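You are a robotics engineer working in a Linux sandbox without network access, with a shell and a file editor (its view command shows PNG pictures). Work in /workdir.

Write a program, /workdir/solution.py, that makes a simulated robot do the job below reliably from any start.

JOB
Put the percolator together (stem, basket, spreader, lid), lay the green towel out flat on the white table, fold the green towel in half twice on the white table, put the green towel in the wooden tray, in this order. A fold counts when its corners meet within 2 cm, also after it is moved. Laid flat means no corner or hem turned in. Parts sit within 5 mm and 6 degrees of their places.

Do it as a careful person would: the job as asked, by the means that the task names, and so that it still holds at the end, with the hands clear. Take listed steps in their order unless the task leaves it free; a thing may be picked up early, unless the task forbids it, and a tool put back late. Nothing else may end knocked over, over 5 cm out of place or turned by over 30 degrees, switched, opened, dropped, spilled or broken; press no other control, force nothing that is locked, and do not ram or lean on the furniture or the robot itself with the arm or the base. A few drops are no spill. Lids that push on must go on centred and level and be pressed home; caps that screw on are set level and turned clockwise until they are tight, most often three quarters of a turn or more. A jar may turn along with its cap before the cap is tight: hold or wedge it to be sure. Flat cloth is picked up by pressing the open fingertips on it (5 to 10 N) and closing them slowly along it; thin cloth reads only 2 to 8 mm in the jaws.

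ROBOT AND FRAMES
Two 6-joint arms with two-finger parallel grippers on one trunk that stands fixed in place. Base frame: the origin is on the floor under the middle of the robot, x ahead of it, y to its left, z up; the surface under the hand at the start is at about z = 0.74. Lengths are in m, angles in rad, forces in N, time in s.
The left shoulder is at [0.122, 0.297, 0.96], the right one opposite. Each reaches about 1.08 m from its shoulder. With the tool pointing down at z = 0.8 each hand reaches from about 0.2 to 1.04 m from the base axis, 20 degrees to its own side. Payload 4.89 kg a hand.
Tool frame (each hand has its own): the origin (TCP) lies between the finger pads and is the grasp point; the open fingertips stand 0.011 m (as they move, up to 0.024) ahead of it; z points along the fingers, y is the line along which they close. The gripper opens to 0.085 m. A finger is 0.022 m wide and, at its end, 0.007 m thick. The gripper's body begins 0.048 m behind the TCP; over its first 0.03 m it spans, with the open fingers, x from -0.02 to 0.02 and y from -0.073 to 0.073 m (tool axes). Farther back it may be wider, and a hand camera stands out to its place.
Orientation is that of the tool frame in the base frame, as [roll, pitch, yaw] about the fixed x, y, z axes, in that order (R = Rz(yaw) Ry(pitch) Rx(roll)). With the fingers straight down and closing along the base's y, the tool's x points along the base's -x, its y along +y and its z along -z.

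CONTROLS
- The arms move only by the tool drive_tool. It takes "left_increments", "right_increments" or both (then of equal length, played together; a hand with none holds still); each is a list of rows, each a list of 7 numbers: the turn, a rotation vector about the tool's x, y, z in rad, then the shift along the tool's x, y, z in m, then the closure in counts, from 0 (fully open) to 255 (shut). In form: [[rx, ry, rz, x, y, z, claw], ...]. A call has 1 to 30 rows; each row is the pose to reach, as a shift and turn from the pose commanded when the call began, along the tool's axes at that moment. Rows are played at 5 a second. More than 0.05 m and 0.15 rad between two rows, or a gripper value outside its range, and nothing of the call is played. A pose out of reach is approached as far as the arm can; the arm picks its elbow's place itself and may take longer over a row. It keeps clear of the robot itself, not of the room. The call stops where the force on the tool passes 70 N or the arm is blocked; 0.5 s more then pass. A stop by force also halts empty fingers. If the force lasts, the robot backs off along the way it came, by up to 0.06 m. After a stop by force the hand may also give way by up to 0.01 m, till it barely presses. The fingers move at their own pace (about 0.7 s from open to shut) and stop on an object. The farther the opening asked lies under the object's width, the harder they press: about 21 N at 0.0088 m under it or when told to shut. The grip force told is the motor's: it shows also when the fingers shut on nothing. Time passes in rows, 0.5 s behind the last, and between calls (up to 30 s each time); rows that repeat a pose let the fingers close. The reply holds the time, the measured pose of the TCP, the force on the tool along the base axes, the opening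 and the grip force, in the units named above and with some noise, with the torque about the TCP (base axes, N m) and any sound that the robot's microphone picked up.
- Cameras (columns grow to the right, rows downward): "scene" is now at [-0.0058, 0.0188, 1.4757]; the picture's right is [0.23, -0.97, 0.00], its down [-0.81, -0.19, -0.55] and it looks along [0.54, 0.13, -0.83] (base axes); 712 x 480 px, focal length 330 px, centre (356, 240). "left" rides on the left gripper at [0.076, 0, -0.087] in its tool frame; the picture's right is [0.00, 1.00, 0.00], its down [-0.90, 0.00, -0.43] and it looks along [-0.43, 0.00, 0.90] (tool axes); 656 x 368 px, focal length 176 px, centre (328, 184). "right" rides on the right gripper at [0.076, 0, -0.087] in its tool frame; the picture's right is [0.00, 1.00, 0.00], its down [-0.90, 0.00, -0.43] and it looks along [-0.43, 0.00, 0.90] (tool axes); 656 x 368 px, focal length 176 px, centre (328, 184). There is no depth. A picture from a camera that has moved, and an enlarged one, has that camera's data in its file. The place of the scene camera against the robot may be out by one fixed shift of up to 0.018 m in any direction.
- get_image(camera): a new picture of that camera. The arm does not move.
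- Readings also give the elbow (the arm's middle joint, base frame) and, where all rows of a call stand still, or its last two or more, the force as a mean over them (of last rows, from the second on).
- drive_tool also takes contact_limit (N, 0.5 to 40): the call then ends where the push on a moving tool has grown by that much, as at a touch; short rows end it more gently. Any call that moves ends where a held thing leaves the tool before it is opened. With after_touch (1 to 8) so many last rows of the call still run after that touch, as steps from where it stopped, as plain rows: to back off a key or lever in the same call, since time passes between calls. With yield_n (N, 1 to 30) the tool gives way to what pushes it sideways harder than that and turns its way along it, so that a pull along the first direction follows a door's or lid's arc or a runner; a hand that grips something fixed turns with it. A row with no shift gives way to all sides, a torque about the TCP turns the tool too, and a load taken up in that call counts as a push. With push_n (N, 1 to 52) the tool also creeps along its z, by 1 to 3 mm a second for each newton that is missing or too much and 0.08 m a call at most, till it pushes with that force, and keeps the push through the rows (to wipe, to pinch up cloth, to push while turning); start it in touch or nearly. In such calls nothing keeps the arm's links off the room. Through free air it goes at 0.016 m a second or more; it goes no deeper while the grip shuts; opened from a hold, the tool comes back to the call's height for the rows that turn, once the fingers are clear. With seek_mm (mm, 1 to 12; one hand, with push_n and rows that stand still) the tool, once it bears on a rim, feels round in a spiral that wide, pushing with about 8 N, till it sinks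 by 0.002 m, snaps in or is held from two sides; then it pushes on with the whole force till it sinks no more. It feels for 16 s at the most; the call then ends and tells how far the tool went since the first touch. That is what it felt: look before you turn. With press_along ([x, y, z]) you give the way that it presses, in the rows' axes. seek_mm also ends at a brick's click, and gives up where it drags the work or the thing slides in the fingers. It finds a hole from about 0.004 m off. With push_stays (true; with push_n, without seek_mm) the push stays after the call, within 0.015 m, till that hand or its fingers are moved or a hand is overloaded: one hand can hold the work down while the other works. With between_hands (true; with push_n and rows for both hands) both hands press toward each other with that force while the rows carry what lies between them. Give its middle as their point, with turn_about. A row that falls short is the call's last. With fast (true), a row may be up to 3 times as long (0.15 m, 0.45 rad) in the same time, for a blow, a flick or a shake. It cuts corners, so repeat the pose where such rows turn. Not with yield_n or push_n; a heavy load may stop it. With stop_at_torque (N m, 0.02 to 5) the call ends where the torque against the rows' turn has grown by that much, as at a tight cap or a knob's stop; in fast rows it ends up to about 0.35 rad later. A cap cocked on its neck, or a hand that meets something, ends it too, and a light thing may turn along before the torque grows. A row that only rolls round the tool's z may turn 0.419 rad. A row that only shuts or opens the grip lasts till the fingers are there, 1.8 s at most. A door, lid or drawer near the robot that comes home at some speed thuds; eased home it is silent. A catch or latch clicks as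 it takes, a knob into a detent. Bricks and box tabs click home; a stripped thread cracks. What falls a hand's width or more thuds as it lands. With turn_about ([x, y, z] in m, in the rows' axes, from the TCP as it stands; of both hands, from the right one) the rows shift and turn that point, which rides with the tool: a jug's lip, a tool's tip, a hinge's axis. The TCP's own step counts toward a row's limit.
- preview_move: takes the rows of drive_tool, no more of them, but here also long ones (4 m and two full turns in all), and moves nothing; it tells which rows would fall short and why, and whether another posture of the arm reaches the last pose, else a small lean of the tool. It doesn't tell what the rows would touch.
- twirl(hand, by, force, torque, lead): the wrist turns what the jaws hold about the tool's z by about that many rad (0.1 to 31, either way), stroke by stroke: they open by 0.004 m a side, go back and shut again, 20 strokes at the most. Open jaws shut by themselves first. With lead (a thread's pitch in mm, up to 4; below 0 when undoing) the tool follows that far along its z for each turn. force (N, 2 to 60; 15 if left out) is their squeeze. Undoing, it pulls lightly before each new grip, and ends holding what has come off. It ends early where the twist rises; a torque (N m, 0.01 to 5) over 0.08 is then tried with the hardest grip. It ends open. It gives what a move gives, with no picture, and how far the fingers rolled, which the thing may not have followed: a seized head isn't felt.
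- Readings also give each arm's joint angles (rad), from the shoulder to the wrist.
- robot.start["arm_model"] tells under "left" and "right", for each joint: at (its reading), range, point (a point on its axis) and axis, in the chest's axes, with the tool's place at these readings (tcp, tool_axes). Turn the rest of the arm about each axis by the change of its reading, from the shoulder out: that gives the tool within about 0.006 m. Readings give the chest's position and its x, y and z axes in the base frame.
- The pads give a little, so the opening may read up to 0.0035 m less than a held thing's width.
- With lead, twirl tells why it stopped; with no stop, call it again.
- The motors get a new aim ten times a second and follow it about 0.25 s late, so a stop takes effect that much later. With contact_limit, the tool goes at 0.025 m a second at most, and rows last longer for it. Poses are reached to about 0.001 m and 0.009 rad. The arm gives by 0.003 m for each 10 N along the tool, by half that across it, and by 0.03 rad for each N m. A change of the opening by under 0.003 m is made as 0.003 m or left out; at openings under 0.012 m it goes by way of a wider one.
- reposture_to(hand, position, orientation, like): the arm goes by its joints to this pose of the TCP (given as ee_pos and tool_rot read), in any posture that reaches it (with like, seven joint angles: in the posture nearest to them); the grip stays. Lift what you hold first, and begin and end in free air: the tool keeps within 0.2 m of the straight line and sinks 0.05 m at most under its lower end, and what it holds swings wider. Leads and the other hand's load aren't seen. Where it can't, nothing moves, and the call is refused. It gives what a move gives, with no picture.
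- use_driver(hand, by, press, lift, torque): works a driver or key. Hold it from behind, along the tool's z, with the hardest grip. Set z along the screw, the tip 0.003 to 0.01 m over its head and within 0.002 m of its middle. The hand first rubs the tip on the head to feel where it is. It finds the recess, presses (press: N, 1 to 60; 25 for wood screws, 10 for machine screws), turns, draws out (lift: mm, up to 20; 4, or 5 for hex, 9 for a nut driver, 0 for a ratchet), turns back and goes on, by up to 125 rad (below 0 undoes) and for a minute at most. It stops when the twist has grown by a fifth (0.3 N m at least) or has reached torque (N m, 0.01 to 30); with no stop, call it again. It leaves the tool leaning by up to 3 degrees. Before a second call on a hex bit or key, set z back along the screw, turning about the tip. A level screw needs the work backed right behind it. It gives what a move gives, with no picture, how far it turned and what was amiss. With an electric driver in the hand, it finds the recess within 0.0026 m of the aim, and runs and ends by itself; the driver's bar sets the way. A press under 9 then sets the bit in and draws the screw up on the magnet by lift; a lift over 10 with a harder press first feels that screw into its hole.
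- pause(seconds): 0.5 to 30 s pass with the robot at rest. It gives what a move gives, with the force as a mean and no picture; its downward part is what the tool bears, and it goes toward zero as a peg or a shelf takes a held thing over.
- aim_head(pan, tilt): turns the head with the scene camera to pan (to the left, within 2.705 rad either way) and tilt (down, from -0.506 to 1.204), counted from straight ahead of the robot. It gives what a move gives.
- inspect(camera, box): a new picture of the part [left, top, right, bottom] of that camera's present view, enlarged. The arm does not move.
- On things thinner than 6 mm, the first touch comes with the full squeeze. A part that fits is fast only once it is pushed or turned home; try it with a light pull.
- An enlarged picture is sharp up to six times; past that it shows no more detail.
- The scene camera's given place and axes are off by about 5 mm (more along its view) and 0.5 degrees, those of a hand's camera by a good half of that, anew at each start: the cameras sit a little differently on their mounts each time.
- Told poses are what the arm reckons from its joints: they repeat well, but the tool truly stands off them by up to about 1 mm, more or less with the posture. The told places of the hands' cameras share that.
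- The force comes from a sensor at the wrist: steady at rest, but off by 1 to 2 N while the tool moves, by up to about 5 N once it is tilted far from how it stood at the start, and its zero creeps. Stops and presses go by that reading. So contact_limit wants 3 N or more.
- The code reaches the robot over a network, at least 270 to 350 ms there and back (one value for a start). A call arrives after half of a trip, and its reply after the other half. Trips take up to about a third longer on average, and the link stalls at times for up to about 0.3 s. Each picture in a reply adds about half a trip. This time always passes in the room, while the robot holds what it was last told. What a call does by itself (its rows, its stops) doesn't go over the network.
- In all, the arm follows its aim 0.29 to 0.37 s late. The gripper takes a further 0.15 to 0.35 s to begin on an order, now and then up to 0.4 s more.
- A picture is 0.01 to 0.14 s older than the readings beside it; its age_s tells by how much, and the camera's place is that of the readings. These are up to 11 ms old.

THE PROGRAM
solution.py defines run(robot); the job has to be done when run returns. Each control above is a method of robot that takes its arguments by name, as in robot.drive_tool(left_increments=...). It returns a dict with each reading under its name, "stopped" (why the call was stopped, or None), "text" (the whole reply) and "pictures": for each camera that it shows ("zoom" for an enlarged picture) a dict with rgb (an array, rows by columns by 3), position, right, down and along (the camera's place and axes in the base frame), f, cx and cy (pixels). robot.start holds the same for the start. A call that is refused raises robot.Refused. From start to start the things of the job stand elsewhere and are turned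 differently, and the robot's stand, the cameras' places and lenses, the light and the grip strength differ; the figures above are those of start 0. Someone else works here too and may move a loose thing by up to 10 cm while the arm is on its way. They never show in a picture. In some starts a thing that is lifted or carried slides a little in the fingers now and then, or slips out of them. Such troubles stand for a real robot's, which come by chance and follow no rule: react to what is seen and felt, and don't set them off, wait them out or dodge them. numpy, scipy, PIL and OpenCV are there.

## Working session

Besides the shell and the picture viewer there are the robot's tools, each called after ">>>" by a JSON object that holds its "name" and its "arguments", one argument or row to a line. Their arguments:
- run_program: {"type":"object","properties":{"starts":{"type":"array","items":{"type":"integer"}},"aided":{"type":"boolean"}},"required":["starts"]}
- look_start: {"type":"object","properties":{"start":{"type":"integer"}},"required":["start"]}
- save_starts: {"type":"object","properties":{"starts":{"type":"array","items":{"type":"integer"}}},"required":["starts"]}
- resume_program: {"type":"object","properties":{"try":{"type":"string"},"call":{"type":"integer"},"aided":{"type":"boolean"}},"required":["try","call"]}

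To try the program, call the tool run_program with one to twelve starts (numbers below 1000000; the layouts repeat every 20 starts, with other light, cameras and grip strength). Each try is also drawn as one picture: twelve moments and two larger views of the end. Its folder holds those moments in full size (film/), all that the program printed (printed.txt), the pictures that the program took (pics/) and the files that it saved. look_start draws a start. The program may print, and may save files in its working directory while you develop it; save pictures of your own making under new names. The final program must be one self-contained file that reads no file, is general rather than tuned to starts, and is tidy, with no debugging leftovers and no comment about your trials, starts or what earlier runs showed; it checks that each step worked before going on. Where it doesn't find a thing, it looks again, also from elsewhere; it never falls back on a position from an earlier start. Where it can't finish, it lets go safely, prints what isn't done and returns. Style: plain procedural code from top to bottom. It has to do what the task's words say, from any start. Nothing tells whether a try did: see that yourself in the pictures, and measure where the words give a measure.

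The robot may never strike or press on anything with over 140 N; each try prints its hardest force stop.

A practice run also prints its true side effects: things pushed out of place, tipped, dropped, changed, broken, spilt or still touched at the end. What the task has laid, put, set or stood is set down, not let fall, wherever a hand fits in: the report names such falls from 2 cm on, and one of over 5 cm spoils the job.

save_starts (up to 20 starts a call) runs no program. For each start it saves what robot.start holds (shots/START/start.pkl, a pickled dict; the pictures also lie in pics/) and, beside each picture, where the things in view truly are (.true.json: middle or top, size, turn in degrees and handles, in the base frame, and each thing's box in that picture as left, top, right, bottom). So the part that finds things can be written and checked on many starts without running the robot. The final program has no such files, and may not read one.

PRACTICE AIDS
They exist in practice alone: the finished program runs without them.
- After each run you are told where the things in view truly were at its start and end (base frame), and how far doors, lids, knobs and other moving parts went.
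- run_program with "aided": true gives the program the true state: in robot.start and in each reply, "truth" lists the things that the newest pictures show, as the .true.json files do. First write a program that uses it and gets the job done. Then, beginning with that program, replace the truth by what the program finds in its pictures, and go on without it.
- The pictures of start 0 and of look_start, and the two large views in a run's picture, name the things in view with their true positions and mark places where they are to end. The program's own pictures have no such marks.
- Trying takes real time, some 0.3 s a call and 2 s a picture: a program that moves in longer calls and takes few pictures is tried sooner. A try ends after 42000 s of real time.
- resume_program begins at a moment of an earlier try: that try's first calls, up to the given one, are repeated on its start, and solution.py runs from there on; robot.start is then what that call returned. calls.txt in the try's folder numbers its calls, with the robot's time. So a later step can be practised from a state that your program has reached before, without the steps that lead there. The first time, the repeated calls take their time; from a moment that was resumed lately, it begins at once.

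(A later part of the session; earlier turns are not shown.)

```bash
cd /workdir && cat src/a_motion.py src/z_run.py
```

```text
"""Puts the percolator together, lays the green towel flat, folds it twice and puts it in the tray.

A hand's pose is [x, y, z, yaw, lean x, lean y]: at yaw 0 the jaws close along y and the camera stands
on the robot's side; the lean is the way and the angle that the fingertips swing from straight down.
"""
import math
import re

import cv2
import numpy as np
from scipy.optimize import least_squares
from scipy.signal import fftconvolve
from scipy.spatial.distance import cdist
from scipy.spatial.transform import Rotation as Rot

HANDS = ('left', 'right')
SIDE = {'left': 1, 'right': -1}
TABLE = 0.74
FLIP = np.diag([-1.0, 1.0, -1.0])
UP = np.array([0.0, 0.0, 1.0])
QUARTER = math.pi / 2
CORNERS = np.array([[-1, -1], [1, -1], [1, 1], [-1, 1]])

S = {}  # the robot, its last readings, the poses last asked for, and what has been found


class Unfinished(Exception):
    """A step could not be done."""


# ---------------------------------------------------------------- geometry

def unit(v):
    return np.asarray(v, float) / max(np.linalg.norm(v), 1e-9)


def wrap(a):
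    return (a + np.pi) % (2 * np.pi) - np.pi


def heading(a):
    return np.array([math.cos(a), math.sin(a)])


def bearing(v):
    return math.atan2(v[1], v[0])


def perp(v):
    return np.array([-v[1], v[0]])


def apart(a, b):
    return float(np.linalg.norm(np.asarray(a) - b))


def pose(xy, z, yaw=0.0, lean=(0.0, 0.0)):
    return np.array([xy[0], xy[1], z, yaw, lean[0], lean[1]], float)


def axes(q):
    return cv2.Rodrigues(np.array([q[5], -q[4], 0]))[0] @ cv2.Rodrigues(q[3] * UP)[0] @ FLIP


def pose_of(position, R, near_yaw):
    sideways = np.hypot(R[0, 2], R[1, 2])
    lean = R[:2, 2] * math.atan2(sideways, -R[2, 2]) / max(sideways, 1e-9)
    level = Rot.from_rotvec([-lean[1], lean[0], 0]).as_matrix() @ R @ FLIP
    return np.array([*position, near_yaw + wrap(bearing(level[:, 0]) - near_yaw), *lean])


def shifted(q, d):
    return q + np.pad(np.asarray(d, float), (0, 6 - len(d)))


def at_height(q, z):
    return shifted(q, [0, 0, z - q[2]])


def inset(box, xy):
    """How far points lie inside a rectangle; below zero outside it."""
    u = heading(box['turn'])
    d = np.asarray(xy) - box['at']
    return np.minimum(box['size'][0] / 2 - np.abs(d @ u), box['size'][1] / 2 - np.abs(d @ perp(u)))


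# ---------------------------------------------------------------- the arms' bodies

def arm_points(hand, q):
    """The arm's base, the forearm's end, the wrist's two bends, and the bearing of the arm's plane."""
    base = np.array([0.06, 0.42 * SIDE[hand], 0.96])
    z = axes(q)[:, 2]
    wrist = q[:3] - 0.242 * z
    d = wrist - base
    swing = bearing(d) + SIDE[hand] * math.asin(min(1, 0.1333 / np.hypot(d[0], d[1])))
    n = np.append(perp(heading(swing)), 0)
    bend = wrist - 0.0997 * unit(np.cross(z, n))
    return base, bend + SIDE[hand] * 0.1333 * n, bend, wrist, swing


def body(hand, q):
    """The arm at this pose as a set of balls: their centres and radii."""
    base, end, bend, wrist, swing = arm_points(hand, q)
    n, d, far = np.append(perp(heading(swing)), 0), unit(end - base), apart(end, base)
    along = (far ** 2 + 0.425 ** 2 - 0.392 ** 2) / (2 * far)
    up = np.cross(d, n)
    elbow = base + along * d + math.sqrt(max(0.425 ** 2 - along ** 2, 0)) * up * np.sign(up[2])
    inner, p, (x, y, z) = -SIDE[hand] * n, q[:3], axes(q).T
    links = [(base + 0.138 * inner, elbow + 0.138 * inner, 0.062), (elbow + 0.138 * inner, elbow, 0.062),
             (elbow, end, 0.045), (end - 0.02 * inner, bend, 0.045), (bend, wrist, 0.045),
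             (wrist - 0.02 * z, p - 0.09 * z, 0.045), (p - 0.06 * z - 0.045 * y, p - 0.06 * z + 0.045 * y, 0.028),
             (p - 0.04 * z, p + 0.01 * z, 0.016), (p - 0.11 * z, p - 0.09 * z + 0.08 * x, 0.02)]
    t = np.linspace(0, 1, 12)[:, None]
    return np.concatenate([a + t * (b - a) for a, b, _ in links]), np.repeat([r for _, _, r in links], len(t))


def room(hand, q):
    """The least of the arm's margins at this pose: to the walls, the table, the tray, the finished percolator, the chest, its own base and its joints' ends."""
    base, end, bend, wrist, swing = arm_points(hand, q)
    centres, radii = body(hand, q)
    u = heading(S['table']['turn'])
    along_edges = (centres[:, :2] - S['table']['at']) @ np.array([u, perp(u)]).T
    walls = (S['table']['size'] / 2 + 0.005 - along_edges - radii[:, None]).min()
    near = apart(wrist[:2], base[:2]) - np.interp(q[2], [0.8, 0.95], [0.275, 0.225])
    pot = off_pot(centres, radii, 0.07, 0.165) if S.get('assembled') else 1.0
    table = min(bend[2], wrist[2]) - TABLE - 0.08
    tray = (np.hypot(np.minimum(inset(S['tray'], centres[:, :2]), 0), np.maximum(centres[:, 2] - TRAY_RIM, 0)) - radii)[radii >= 0.02].min()
    chest = (np.hypot(np.maximum(centres[24:, 0] - 0.15, 0), np.maximum(np.abs(centres[24:, 1]) - 0.17, 0)) - radii[24:]).min()
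    roll = q[3] - swing + wrap(bearing((bend - wrist) @ axes(q)) - q[3] + swing)
    return min(walls, table, tray, pot, chest, near, 0.82 - apart(end, base), 0.2 * (3.05 - abs(roll)))


def off_pot(centres, radii, radius, height):
    beside, over = np.linalg.norm(centres[:, :2] - S['pot'][:2], axis=1) - radius, centres[:, 2] - S['pot'][2] - height
    return (np.hypot(np.maximum(over, 0), np.maximum(beside, 0)) - radii).min()


def margin(poses):
    """The least room of the hands given, and of their arms to each other; crossed arms need more."""
    left, right = [poses.get(h, S['asked'][h]) for h in HANDS]
    (a, ra), (b, rb) = body('left', left), body('right', right)
    gap = (cdist(a, b) - ra[:, None] - rb).min() - np.interp(right[1] - left[1], [0.05, 0.15], [0.008, 0.04])
    return min(gap, *(room(h, q) for h, q in poses.items()))


def room_beside(hand, q):
    return margin({hand: q})


def within_reach(hand, q, free=room):
    """The nearest pose at the same height that leaves the arm room."""
    for r in np.arange(0, 0.4, 0.015):
        q_best = max((shifted(q, r * heading(a)) for a in np.arange(8 if r else 1) * np.pi / 4), key=lambda p: free(hand, p))
        if free(hand, q_best) >= 0.02:
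            break
    return q_best


# ---------------------------------------------------------------- moving

def measured(hand):
    r = S['last']
    R = Rot.from_euler('xyz', r[hand + '_tool_rot']).as_matrix()
    return pose_of(r[hand + '_ee_pos'], R, -SIDE[hand] * r[hand + '_joint angles'][0])


def here(hand):
    return S['asked'][hand].copy()


def opening(hand):
    return S['last'][hand + '_gripper_width']


def fingertips(width):
    """How far the fingertips stand ahead of the TCP at this opening."""
    return math.sqrt(0.0572 ** 2 - (width / 2 - 0.005) ** 2) - 0.0327


def rows_for(q0, path):
    R0 = axes(q0)
    return [[*map(float, Rot.from_matrix(R0.T @ axes(q)).as_rotvec()), *map(float, R0.T @ (q[:3] - q0[:3])),
             float(np.clip(255 * (1 - width / 0.0853), 0, 255))] for q, width in path]


def play(paths, again=3, **options):
    """Plays a list of (pose, opening) for each hand given. True if they all arrived."""
    n = max(len(path) for path in paths.values())
    paths = {h: path + path[-1:] * (n - len(path)) for h, path in paths.items()}
    for i in range(0, n, 30):
        part = {h: path[i:i + 30] for h, path in paths.items()}
        S['last'] = S['robot'].drive_tool(**{h + '_increments': rows_for(here(h), part[h]) for h in part}, **options)
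        arrived = not S['last']['stopped']
        for h in part:
            q, S['width'][h] = part[h][-1][0].copy(), part[h][-1][1]
            m = measured(h)
            off, turned = apart(m[:3], q[:3]), np.abs(m[3:] - q[3:]).max()
            arrived = arrived and (off < 0.02 or 'push_n' in options) and turned < 0.06
            if S['last']['stopped'] or 'push_n' in options or off > 0.002:
                q[:3] = m[:3]
            if turned > 0.02:
                q[3:] = m[3:]
            S['asked'][h] = q
        if not arrived:
            dbg('  stopped:', (S['last']['stopped'] or 'short ' + ' '.join(l for l in S['last']['text'].split('\n') if not l.startswith(('left_', 'right_', 'clock', 'chest', 'head', 'left joints', 'right joints'))))[:150], *[(apart(measured(h)[:3], part[h][-1][0][:3]), np.abs(measured(h) - part[h][-1][0])[3:].max(), S['last'][h + '_force']) for h in part])
            lost = re.search(r'row (\d+) \((left|right) hand\).* left the tool', S['last']['stopped'] or '')
            if lost and again and S.get('assembled') and has_cloth(lost[2]):  # cloth has only settled in the jaws
                return play({h: path[i + int(lost[1]) - 1:] for h, path in paths.items()}, again - 1, **options)
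            return False
    return True


def move(goals, width=None, step=0.045, turn=0.13, hold=0, **options):
    """Moves each hand given through its pose or poses, all hands in step. True if they arrived."""
    goals = {h: np.atleast_2d(g) for h, g in goals.items()}
    now, paths = {h: here(h) for h in goals}, {h: [] for h in goals}
    for k in range(max(len(g) for g in goals.values())):
        way = {h: g[min(k, len(g) - 1)] - now[h] for h, g in goals.items()}
        n = max(1, *(math.ceil(max(np.linalg.norm(d[:3]) / step, np.linalg.norm(d[3:]) / turn) - 1e-6) for d in way.values()))
        for h in goals:
            paths[h] += [(now[h] + way[h] * j / n, S['width'][h] if width is None else width) for j in range(1, n + 1)]
            now[h] = now[h] + way[h]
    return play({h: path + path[-1:] * hold for h, path in paths.items()}, **options)


def travel(hand, q, over, **options):
    """Goes to a pose by way of this height at least."""
    q0 = here(hand)
    return move({hand: [at_height(q0, max(q0[2], over)), at_height(q, max(q[2], over)), q]}, **options)


def set_jaws(hand, width):
    move({hand: here(hand)}, width=width, hold=1)


def parking(hand):
    return within_reach(hand, pose((0.42, 0.45 * SIDE[hand]), 1.05, -SIDE[hand] * QUARTER / 2))


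def park(hand):
    travel(hand, parking(hand), 1.0, width=0.085)


def begin(robot):
    S.update(robot=robot, last=robot.start, lens={}, mount={h: np.zeros(6) for h in HANDS})
    S['asked'] = {h: measured(h) for h in HANDS}
    S['width'] = {h: opening(h) for h in HANDS}
    for h in HANDS:
        pic, q = robot.start['pictures'][h], measured(h)
        R = axes(q)
        S['lens'][h] = dict(pic, position=R.T @ (pic['position'] - q[:3]), **{k: R.T @ pic[k] for k in ('right', 'down', 'along')})




# ---------------------------------------------------------------- the job

def do_towel(to_do):
    """Lays the towel flat, folds it twice and puts it away; where a step turns out badly, it starts over."""
    steps = list(to_do)
    find_work_place()
    for tries in range(4):
        if tries:
            to_do[:] = steps
            put_down()
            fetch_from_tray()
        sheet = lay_flat()
        dbg_towel('FLAT')
        to_do.pop(0)
        pack = first_fold(sheet) and second_fold(smooth_pack(sheet['at'] - [0.05, 0], np.pi, 2))
        if pack:
            dbg_towel('FOLDED')
            to_do.pop(0)
            if put_away(pack):
                dbg_towel('AWAY')
                to_do.pop(0)
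                return
    raise Unfinished('the towel did not stay evenly folded')


def stand_clear():
    """Puts down any cloth that is still held, and takes both hands away."""
    try:
        if S.get('assembled'):
            put_down()
        bring({h: parking(h) for h in HANDS})
    except S['robot'].Refused as trouble:
        print(f'The hands could not be taken away: {trouble}')


def run(robot):
    to_do = ['put the percolator together', 'lay the towel flat', 'fold the towel twice', 'put the towel in the tray']
    begin(robot)
    try:
        survey()
        park('right')
        assemble()
        to_do.pop(0)
        do_towel(to_do)
        print('The job is done.')
    except (Unfinished, robot.Refused) as trouble:
        print(f'Stopped, because {trouble}. Not done: {", ".join(to_do)}.')
    stand_clear()
    dbg('END', to_do)
```

```bash
cd /workdir && cat src/g_fold.py
```

```text
# ---------------------------------------------------------------- folding the towel
# A pack is the rectangle that the folded towel covers. Its spine is the newest fold, and runs along its longer side.

def find_pack(cloth, facing):
    """The pack whose spine faces about this way. Its 'corners' run counter-clockwise, the spine's ends first; 'most' is the most that it measures."""
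    middle, sides, angle = cv2.minAreaRect(cloth['points'].astype(np.float32))
    turn = facing + QUARTER + wrap(2 * (math.radians(angle) + QUARTER * (sides[0] > sides[1]) - facing)) / 2
    local, corners = (cloth['points'] - middle) @ np.array([heading(turn), perp(heading(turn))]).T, []
    for signs in CORNERS:
        a, b = (local * signs).T
        corners.append(placed(signs * [a[b > b.max() - 0.06].max(), b[a > a.max() - 0.06].max()], np.array([*middle, turn])))
    sides = np.roll(corners, -1, 0) - corners
    lengths = np.linalg.norm(sides, axis=1).reshape(2, 2)
    dbg_pack(corners, lengths, cloth['spread'])
    return {'at': np.mean(corners, 0), 'turn': bearing(sides[0] - sides[2]), 'size': lengths.mean(0), 'most': lengths.max(0), 'corners': np.array(corners), 'cloth': cloth}


def look_at_pack(near, facing, layers):
    return find_pack(look_at_towel(near, 0.002 * layers), facing)


def smooth_pack(near, facing, layers):
    """Strokes the corners that a fold has laid on each other. Gives the pack as it then lies."""
    pack = look_at_pack(near, facing, layers)
    for i in (2, 3)[layers > 2:]:
        smooth(pack['corners'], i, layers)
    return look_at_pack(pack['at'], facing, layers)


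def top_falls_short(pack):
    """How far the quartered towel's top corner lies inside the others, by where its stripes lay on the flat towel."""
    step = (first_stripes(pack, 3) - S['stripes'] + 0.01) % PERIOD - 0.01
    dbg('  step', step)
    return np.linalg.norm(np.maximum(step, 0))


def is_folded(pack, size):
    """Whether the layers lie on each other: then they cover a rectangle of this size and no more, and the top one falls no way short."""
    most = size + [0.014, 0.01 if size is HALVED else 0.0045]
    fits = np.all(pack['most'] < most) and np.all(pack['size'] > size - 0.02) and pack['cloth']['spread'] * LONG * SHORT > 0.8 * np.prod(pack['size'])
    return fits and (size is HALVED or top_falls_short(pack) < 0.0125)


def fold_arc(starts, ends):
    """The poses that carry a held edge from these points over to those."""
    u = unit(sum(ends.values()) - sum(starts.values()))
    return [{h: easy_edge_pose(h, starts[h] + s * (ends[h] - starts[h]), 0.014 + height * apart(ends[h], starts[h]), u, lean) for h in HANDS}
            for s, height, lean in ((0, 0.02, 0.25), (0.19, 0.21, 0.25), (0.425, 0.43, 0.15), (0.555, 0.455, 0.1), (0.76, 0.3, 0), (0.92, 0.12, -0.15), (1, 0, -0.25))]


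def landing(size, far, turn, starts):
    """Looks at the far edge, whose middle lies near this point. Gives the points where hands that held the taut near edge at the
    starts must lay it down to meet that one, or None."""
    u = heading(turn)
    cloth = dye_map([picture(h, np.append(far - 0.07 * u + SIDE[h] * 0.3 * size[1] * perp(u), TABLE), 0.15) for h in HANDS])
    far, u, along, fit = find_end(cloth, size, far, turn, int((0.5 * size[0] - 0.039) / CELL))
    u = unit(u)
    to_far = {h: (far - xy) @ perp(along) / (u @ perp(along)) for h, xy in starts.items()}
    dbg('  far end #%d' % S['n'], far, bearing(u), bearing(along) - QUARTER, fit, list(to_far.values()), [(xy - far) @ perp(u) for xy in starts.values()])
    dbg_towel('    truth')
    return {h: xy + (2 * to_far[h] - size[0] + 0.001) * u for h, xy in starts.items()} if fit > 0.6 else None


def first_fold(sheet):
    """Draws the flat towel nearer by its near hem and lays that on the far one. True if the hem got there."""
    u, S['stripes'] = heading(sheet['turn']), first_stripes(sheet, 2)
    if not take_hem(sheet, 'right'):
        return False
    aside = (present_hold(HANDS, 0)['middle'] - sheet['at']) @ perp(u)
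    starts = {h: tip(h)[:2] - DRAG * u - aside * perp(u) for h in HANDS}
    raised = follow(fold_arc(starts, {h: xy + 0.39 * u for h, xy in starts.items()})[:3], step=0.02, hold=2) and has_cloth(*HANDS)
    ends = raised and landing(FLAT, sheet['corners'][1:3].mean(0) - DRAG * u, sheet['turn'], starts)
    if not (ends and follow(fold_arc(starts, ends)[3:], step=0.02, hold=1) and has_cloth(*HANDS)):
        return False
    dbg_snap('right', 'down')
    let_slip(u)
    return True


def spine_taking(end, along):
    """For a spine that faces right: the left hand's pose for pinching this end of it, and the steps by which the right one takes it farther along."""
    n = np.sign(along[0]) * perp(along)
    first, held = [pointing(end + s * along + 0.01 * n, 0.009, bearing(-n), lean * n) for s, lean in ((0.03, 0), (0.052, -0.4))]
    return first, tracing('right', end + 0.057 * along, 0.07 * along, n, held, (0.022, 0.002, 0.014, 0.055))


def take_spine(cloth, end, along):
    """Gets a spine flat between the right hand's pads. True if it is held."""
    first, steps = spine_taking(end, along)
    if not (bring({'left': shifted(first, 0.08 * UP), 'right': waiting('right', steps)}) and still_there('left', cloth, first[:2])):
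        return False
    pinch('left', first, 0.04, 7, TABLE + 0.008, along)
    dbg_snap('right', 'pinched')
    held = has_cloth('left') and trace('right', steps) and shut_on_edge(steps)
    move({'left': shifted(first, 0.017 * along)})
    open_out({'left': -along}, 0.045)
    move({'left': shifted(here('left'), [0, 0.08, 0.04])})
    dbg_snap('right', 'shut')
    if not held:
        slip_off('right')
    return held


def running_back(pack):
    """The pose in which the left hand pins the halved towel's spine, and the one in which the right hand holds its near end."""
    end, u = pack['corners'][0], heading(pack['turn'])
    return pointing(end + 0.22 * u + 0.025 * perp(u), 0.004, pack['turn'] - QUARTER, -0.4 * perp(u)), edge_pose(-1, end + 0.022 * u + 0.021 * perp(u), 0.009, perp(u))


def turning_over(corners, grip):
    """With the right hand at the spine's near end: the steps by which the left one traces both layers of the near edge to its other end,
    and the poses in which they turn the near half over onto the far one."""
    near_end, far_end, far, near = corners
    u, v, far_v = unit(far + far_end - near - near_end), unit(near - near_end), unit(far - far_end)
    held = grip[:2] + SHUT * axes(grip)[:2, 2] - near_end
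    along = tracing('left', near_end + (held @ v) * v, near - near_end - (held @ v + 0.025) * v, -perp(v), grip, (0.03, 0.033, held @ u + 0.015, 0.083))
    ends = {'left': far - 0.024 * u - 0.0285 * far_v, 'right': far_end - (held @ u) * u + (held @ v) * far_v}
    return along, [{'left': pointing(ends['left'] - to_go * u, height, bearing(u) - QUARTER, (0.82 - 1.2 * t) * u),
                    'right': pointing(ends['right'] - to_go * u, height, bearing(u) + np.pi * (1 - t), 0.8 * perp(u))}
                   for t, to_go, height in ((0.2, 0.2, 0.06), (0.42, 0.142, 0.115), (0.55, 0.11, 0.125), (0.75, 0.06, 0.086), (0.92, 0.02, 0.043), (1, 0, 0.015))]


def room_to_turn_over(pack):
    first, steps = spine_taking(pack['corners'][0], heading(pack['turn']))
    pin, grip = running_back(pack)
    along, over = turning_over(pack['corners'], grip)
    off = {h: shifted(q, [*(-0.04 * unit(q[4:])), 0.015]) for h, q in over[-1].items()}
    return min(room('left', first), room('left', pin), room_for(steps[::3] + along[::3]), margin(over[2]), margin(off), room_round(pack['corners']))


def turning_spot():
    """The place and turn of the halved towel that leave the arms most room for the second fold."""
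    spots = np.mgrid[0.6:0.69:0.015, -0.02:0.11:0.02, -0.3:0.11:0.1].reshape(3, -1).T + [0, S['middle'][1], 0]
    return max(spots, key=lambda spot: room_to_turn_over(lying(HALVED, spot)))


def turn_over(pack):
    """With the halved towel's spine in the right hand, gets both ends of its near edge and lays them on the far ones. True if they got there."""
    pin, grip = running_back(pack)
    over_pin = [shifted(pin, [0, 0.05, 0.1]), shifted(pin, 0.015 * UP)]
    move({'left': over_pin + [shifted(pin, 0.005 * UP), pin]}, width=0.0, step=0.03)
    play_steps([{'right': (jaws_over(q, width), width)} for q, width in ((here('right'), 0.016), (grip, 0.016), (grip, 0.0))])
    move({'left': over_pin[::-1]})
    move({'left': camera_over('left', pack['at'] + [0, 0.03], 1.02, -QUARTER, room_beside)}, width=0.085)
    cloth = dye_map([picture('left', np.append(pack['at'], TABLE), 0.17)], TABLE + 0.004)
    cloth['points'] = cloth['points'][(inset(pack, cloth['points']) > -0.035) & (np.linalg.norm(cloth['points'] - pack['corners'][0], axis=1) > 0.1)]
    if len(cloth['points']) < 1500 or not has_cloth('right'):
        return False
    _, far_end, far, near = find_pack(cloth, pack['turn'] - QUARTER)['corners']
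    along, over = turning_over([near + far_end - far, far_end, far, near], grip)
    if not (move({'left': waiting('left', along)}) and trace('left', along) and shut_on_edge(along)):
        return False
    starts = {h: tip(h)[:2] for h in HANDS}
    ends = follow(over[:2], step=0.02, hold=2) and landing(HALVED, (far + far_end) / 2, pack['turn'], starts)
    if not ends:
        return False
    u = heading(pack['turn'])
    more = {h: ((ends[h] - q[:2] - SHUT * axes(q)[:2, 2]) @ u) * u for h, q in over[-1].items()}
    dbg('  more', more, 'held', starts['right'] - (near + far_end - far))
    return follow([{h: shifted(q, more[h]) for h, q in key.items()} for key in over[2:]], step=0.02, hold=1) and has_cloth(*HANDS)


def second_fold(pack):
    """Turns the near half of the halved towel over onto the far one. Gives the new pack, or None."""
    for _ in range(5):
        if not is_folded(pack, HALVED):
            break
        dbg('TURN OVER', room_to_turn_over(pack), pack['at'], pack['turn'])
        if abs(pack['turn']) > 0.7 or room_to_turn_over(pack) < 0.004:
            spot = turning_spot()
            pack = shift(pack, spot[:2], pack['turn'] + wrap(spot[2] - pack['turn']), 0.03) or pack
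        elif take_spine(pack['cloth'], pack['corners'][0], unit(pack['corners'][1] - pack['corners'][0])):
            turned = turn_over(pack)
            dbg_snap('left', 'down')
            for h in HANDS:
                slip_off(h)
            if turned:
                pack = smooth_pack(pack['at'], pack['turn'] + np.pi, 4)
                return pack if is_folded(pack, QUARTERED) else None
        pack = look_at_pack(pack['at'], pack['turn'] - QUARTER, 2)
    return None


# ---------------------------------------------------------------- putting the towel in the tray

def look_at_tray():
    """Finds the tray anew, and gives the dye map of what lies in and round it."""
    for z in (1.06, 1.2):
        park('left')
        bring({'right': camera_over('right', S['tray']['at'] - [0.03, 0], z, 0, room_beside)})
        pic = picture('right', np.append(S['tray']['at'], TABLE), z - 0.82)
        maps = mosaic([pic], S['tray']['at'], (0.7, 0.7), 0.003, TRAY_RIM)
        tray = find_rectangle(maps, TRAY_SIZE, S['tray']['turn'] + np.radians(np.arange(-30, 31, 2)), maps['tint'] < -0.1)
        dbg('  tray', tray['score'], tray['at'] - S['tray']['at'], tray['turn'] - S['tray']['turn'])
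        if tray['score'] > 0.4:
            S['tray'] = tray
            return dye_map([pic], TABLE + 0.012)
    raise Unfinished('the tray was not found again')


def swivel(pack, to, turn):
    """Slides and turns the folded towel under one hand's open fingers, as far as that hand reaches."""
    stops = between(np.array([[*pack['at'], pack['turn']], [*to, pack['turn'] + turn]]))
    bring({h: parking(h) for h in HANDS})
    paths = [[{h: pose(stop[:2], TABLE + fingertips(0.085) + 0.005, stop[2] + yaw)} for stop in stops] for h in HANDS for yaw in QUARTER * np.arange(-7, 8, 2)]
    rooms = [np.minimum.accumulate([margin(key) for key in path]) for path in paths]
    path, least = max(zip(paths, rooms), key=lambda t: ((t[1] > 0.003).sum(), t[1][-1]))
    dbg('  swivel', path[0], (least > 0.003).sum(), len(path))
    push_along(path[:max(2, (least > 0.003).sum())], 0.085)


def room_to_carry(middle, way):
    corners = lying(QUARTERED, np.append(middle, way + QUARTER))['corners']
    first, steps = spine_taking(corners[1], -perp(heading(way)))
    return min(room('left', first), room_for(steps[::3]), room_round(corners))


def carry_to_tray(entry, inward):
    """Draws the towel by its spine over the tray's long rim, from this point and this way. True if it was laid down in there."""
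    spine = tip('right')[:2]
    stops = [(spine + 0.1 * (entry - spine), 0.022, bearing(-here('right')[4:])), (entry, 0.04, inward)]
    stops += [(S['tray']['at'] - s * heading(inward), height, inward) for s, height in ((0.16, 0.055), (0.1, 0.06), (0.05, 0.052), (0.0, 0.036), (-0.042, 0.032))]
    arrived = move({'right': [edge_pose(1, xy, height, -heading(way)) for xy, height, way in stops]}, step=0.02, turn=0.1) and has_cloth('right')
    dbg_snap('right', 'in')
    slip_off('right')
    return arrived


def put_away(pack):
    """Puts the folded towel in the tray. True once it is seen to lie in there, still folded."""
    look_at_tray()
    for _ in range(5):
        inward = wrap(2 * S['tray']['turn']) / 2 - QUARTER
        entry = S['tray']['at'] - 0.19 * heading(inward)
        way = max(inward + np.arange(-0.6, 0.61, 0.1), key=lambda w: min(0.03, room_to_carry(entry - 0.164 * heading(w), w)) - 0.02 * abs(w - inward))
        spot, turn = entry - 0.164 * heading(way), wrap(way + QUARTER - pack['turn'])
        dbg('CARRY', spot, way, inward, room_to_carry(spot, way))
        if abs(turn) > 0.15 or apart(spot, pack['at']) > 0.025:
            swivel(pack, spot, turn)
        elif take_spine(pack['cloth'], pack['corners'][1], -heading(pack['turn'])) and carry_to_tray(entry, inward):
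            cloth = look_at_tray()
            return len(cloth['points']) > 500 and is_folded(find_pack(cloth, inward), QUARTERED) and inset(S['tray'], cloth['points']).min() > 0.005
        pack = look_at_pack(spot, way, 4)
        if not is_folded(pack, QUARTERED):
            break
    return False


def fetch_from_tray():
    """Takes the towel out of the tray, if it lies in there, and draws it out on the table."""
    for _ in range(4):
        points = look_at_tray()['points']
        points = points[inset(S['tray'], points) > 0.05]
        if len(points) < 300:
            return
        q = pose(points[np.linalg.norm(points - points.mean(0), axis=1).argmin()], TABLE + 0.12)
        if bring({'right': q}):
            pinch('right', q, 0.055, 8, TABLE + 0.012)
            trail_out('right', bearing(S['middle'] - q[:2]))
            put_down()
```

```bash
cd /workdir && cat src/e_hems.py
```

```text
# ---------------------------------------------------------------- holding an edge by its faces
# A pinch holds a pleat, which seldom opens well when it is let go; an edge that lies flat between the pads does.
# A step gives each hand's pose and opening.

def edge_pose(side, xy, height, inward, lean=0.8, roll=0.0):
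    """The pose for holding an edge, with the fingers pointing across it and the camera on this side of them (1 for left)."""
    return pointing(xy, height, bearing(inward) - side * (QUARTER - roll), lean * inward)


def easy_edge_pose(hand, xy, height, inward, lean):
    """The pose for holding an edge with the lean nearest to this one that leaves the arm room."""
    poses = [edge_pose(SIDE[hand], xy, height, inward, t) for t in np.arange(-0.3, 1.0, 0.05)]
    return max(poses, key=lambda q: min(room(hand, q), 0.02) - 0.005 * abs(q[4:] @ inward - lean))


def tracing(hand, start, run, inward, held, grip):
    """The steps by which the other hand, holding an edge at this pose next to the point start, raises it, and this hand gets astride
    the edge, runs along it and shuts. grip tells how far along this hand goes in, and how far along, in and up the other one goes."""
    (entry, give, ahead, height), along, end = grip, unit(run), np.linalg.norm(run)
    raised = pointing(start + give * along + ahead * inward, height, held[3], held[4:] - max(0, held[4:] @ inward + 0.15) * inward)
    low = pointing((held[:3] + SHUT * axes(held)[:, 2])[:2], 0.02, held[3], held[4:])
    return [{hand: (jaws_over(edge_pose(np.sign(perp(inward) @ run), start + min(s, end) * along + deep * inward, 0.009 + 0.005 * roll, inward, roll=roll), w), w),
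             other(hand): (shifted(low + up * (raised - low), 0.03 * up * (1 - up) * UP), 0.0)}
            for s, deep, roll, w, up in ((entry, -0.04, 0.8, 0.085, 1), (entry, 0.026, 0.8, 0.085, 1), (entry + 0.035, 0.026, 0.5, 0.06, 1),
                                         (entry + 0.08, 0.023, 0.15, 0.04, 0.5), (entry + 0.12, 0.021, 0, 0.025, 0), (end, 0.021, 0, 0.02, 0), (end, 0.021, 0, 0.0, 0))]


def room_for(steps):
    return min(room(h, q) for step in steps for h, (q, _) in step.items())


def play_steps(steps):
    """Goes slowly through these steps. True if the hands arrived."""
    now, paths = {h: (here(h), S['width'][h]) for h in steps[0]}, {h: [] for h in steps[0]}
    for step in steps:
        n = math.ceil(max(max(apart(step[h][0][:3], q[:3]) / 0.018, apart(step[h][0][3:], q[3:]) / 0.11, abs(step[h][1] - w) / 0.008, 1) for h, (q, w) in now.items()))
        for h, (q, w) in now.items():
            paths[h] += [(q + t * (step[h][0] - q), w + t * (step[h][1] - w)) for t in np.arange(1, n + 1) / n]
        now = step
    return play({h: path + path[-1:] for h, path in paths.items()})


def waiting(hand, steps):
    """Where a hand waits before it traces an edge."""
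    return shifted(steps[0][hand][0], [0.01, 0.11 * SIDE[hand], 0.06])


def trace(hand, steps):
    """Plays the steps of tracing, but for the shutting. True if the hands arrived."""
    return play_steps([{**steps[0], hand: ((here(hand) + steps[0][hand][0]) / 2, 0.085)}] + steps[:-1])


def shut_on_edge(steps):
    """Ends the steps of tracing. True if both hands then hold the edge."""
    arrived = play_steps(steps[-1:])
    dbg_pinched(HANDS)
    dbg_snap(next(iter(steps[0])), 'traced')
    return arrived and has_cloth(*HANDS)


def cloth_beyond(hand):
    """How far the cloth reaches beyond a hand that traces its edge."""
    along, _, inward = axes(here(hand))[:2].T
    middle = tip(hand)[:2] + 0.06 * along + 0.035 * inward
    green = greenness(plan_view(picture(hand, tip(hand), 0.09), middle, (0.12, PERIOD), 0.001, TABLE + 0.005, bearing(along))[0]).mean(1)
    return 0.001 * np.cumsum(np.clip(green - np.median(green[100:]), 0, 0.05) - 0.018).argmax()


def hem_taking(sheet, hand, dragged=0.0):
    """For the towel's near edge: this hand's pose for pinching its end of it, and the steps for tracing it to the other end and back,
    if the pinch has dragged it this far along."""
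    corner, width = sheet['corners'][3 * (hand == 'left')], sheet['size'][1]
    inward = perp(unit(sheet['corners'][0] - sheet['corners'][3]))
    along, end = -SIDE[hand] * perp(inward), width - 0.035 - dragged
    pinches = [pointing(corner + 0.034 * along + 0.012 * inward, 0.005, bearing(inward) + sign * (np.pi - less), (0, 0)) for less in (0, 0.1, 0.2) for sign in (-1, 1)]
    first = max(pinches, key=lambda q: min(room(hand, q), 0.03))
    there = tracing(other(hand), corner + 0.046 * along, (end - 0.046) * along, inward, shifted(first, 0.012 * along), (0.004, 0.004, 0.028, 0.08))
    return first, there, tracing(hand, corner + end * along, (0.066 - width) * along, inward, there[-1][other(hand)][0], (0.042, 0.015, 0.028, 0.055))


def take_hem(sheet, hand):
    """Gets both ends of the near edge flat between the pads, beginning with this hand. True if they are held."""
    first, there, _ = hem_taking(sheet, hand, 0.02)
    if not (bring({hand: shifted(first, 0.09 * UP), other(hand): waiting(other(hand), there)}) and take_hold(hand, first, sheet['cloth']) and trace(other(hand), there)):
        return False
    beyond = cloth_beyond(other(hand))
    dbg('  beyond', beyond)
    _, there, back = hem_taking(sheet, hand, np.clip(0.053 - beyond, 0, 0.02))
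    if not (play_steps(there[-2:-1]) and shut_on_edge(there)):
        return False
    move({hand: at_height(here(hand), first[2] + 0.004)})
    open_out({hand: SIDE[hand] * perp(heading(sheet['turn']))}, 0.045)
    return move({hand: waiting(hand, back)}, width=0.085) and trace(hand, back) and shut_on_edge(back)


def let_slip(way):
    """Opens both hands, and lets the edge slide out of them onto the table as they go on this way."""
    inward = -perp(unit(tip('left')[:2] - tip('right')[:2]))
    play_steps([{h: (easy_edge_pose(h, tip(h)[:2] + s * way, height, inward, here(h)[4:] @ inward), 0.025) for h in HANDS}
                for s, height in ((-0.008, 0.018), (-0.008, 0.018), (0.04, 0.022), (0.045, 0.09))])
```

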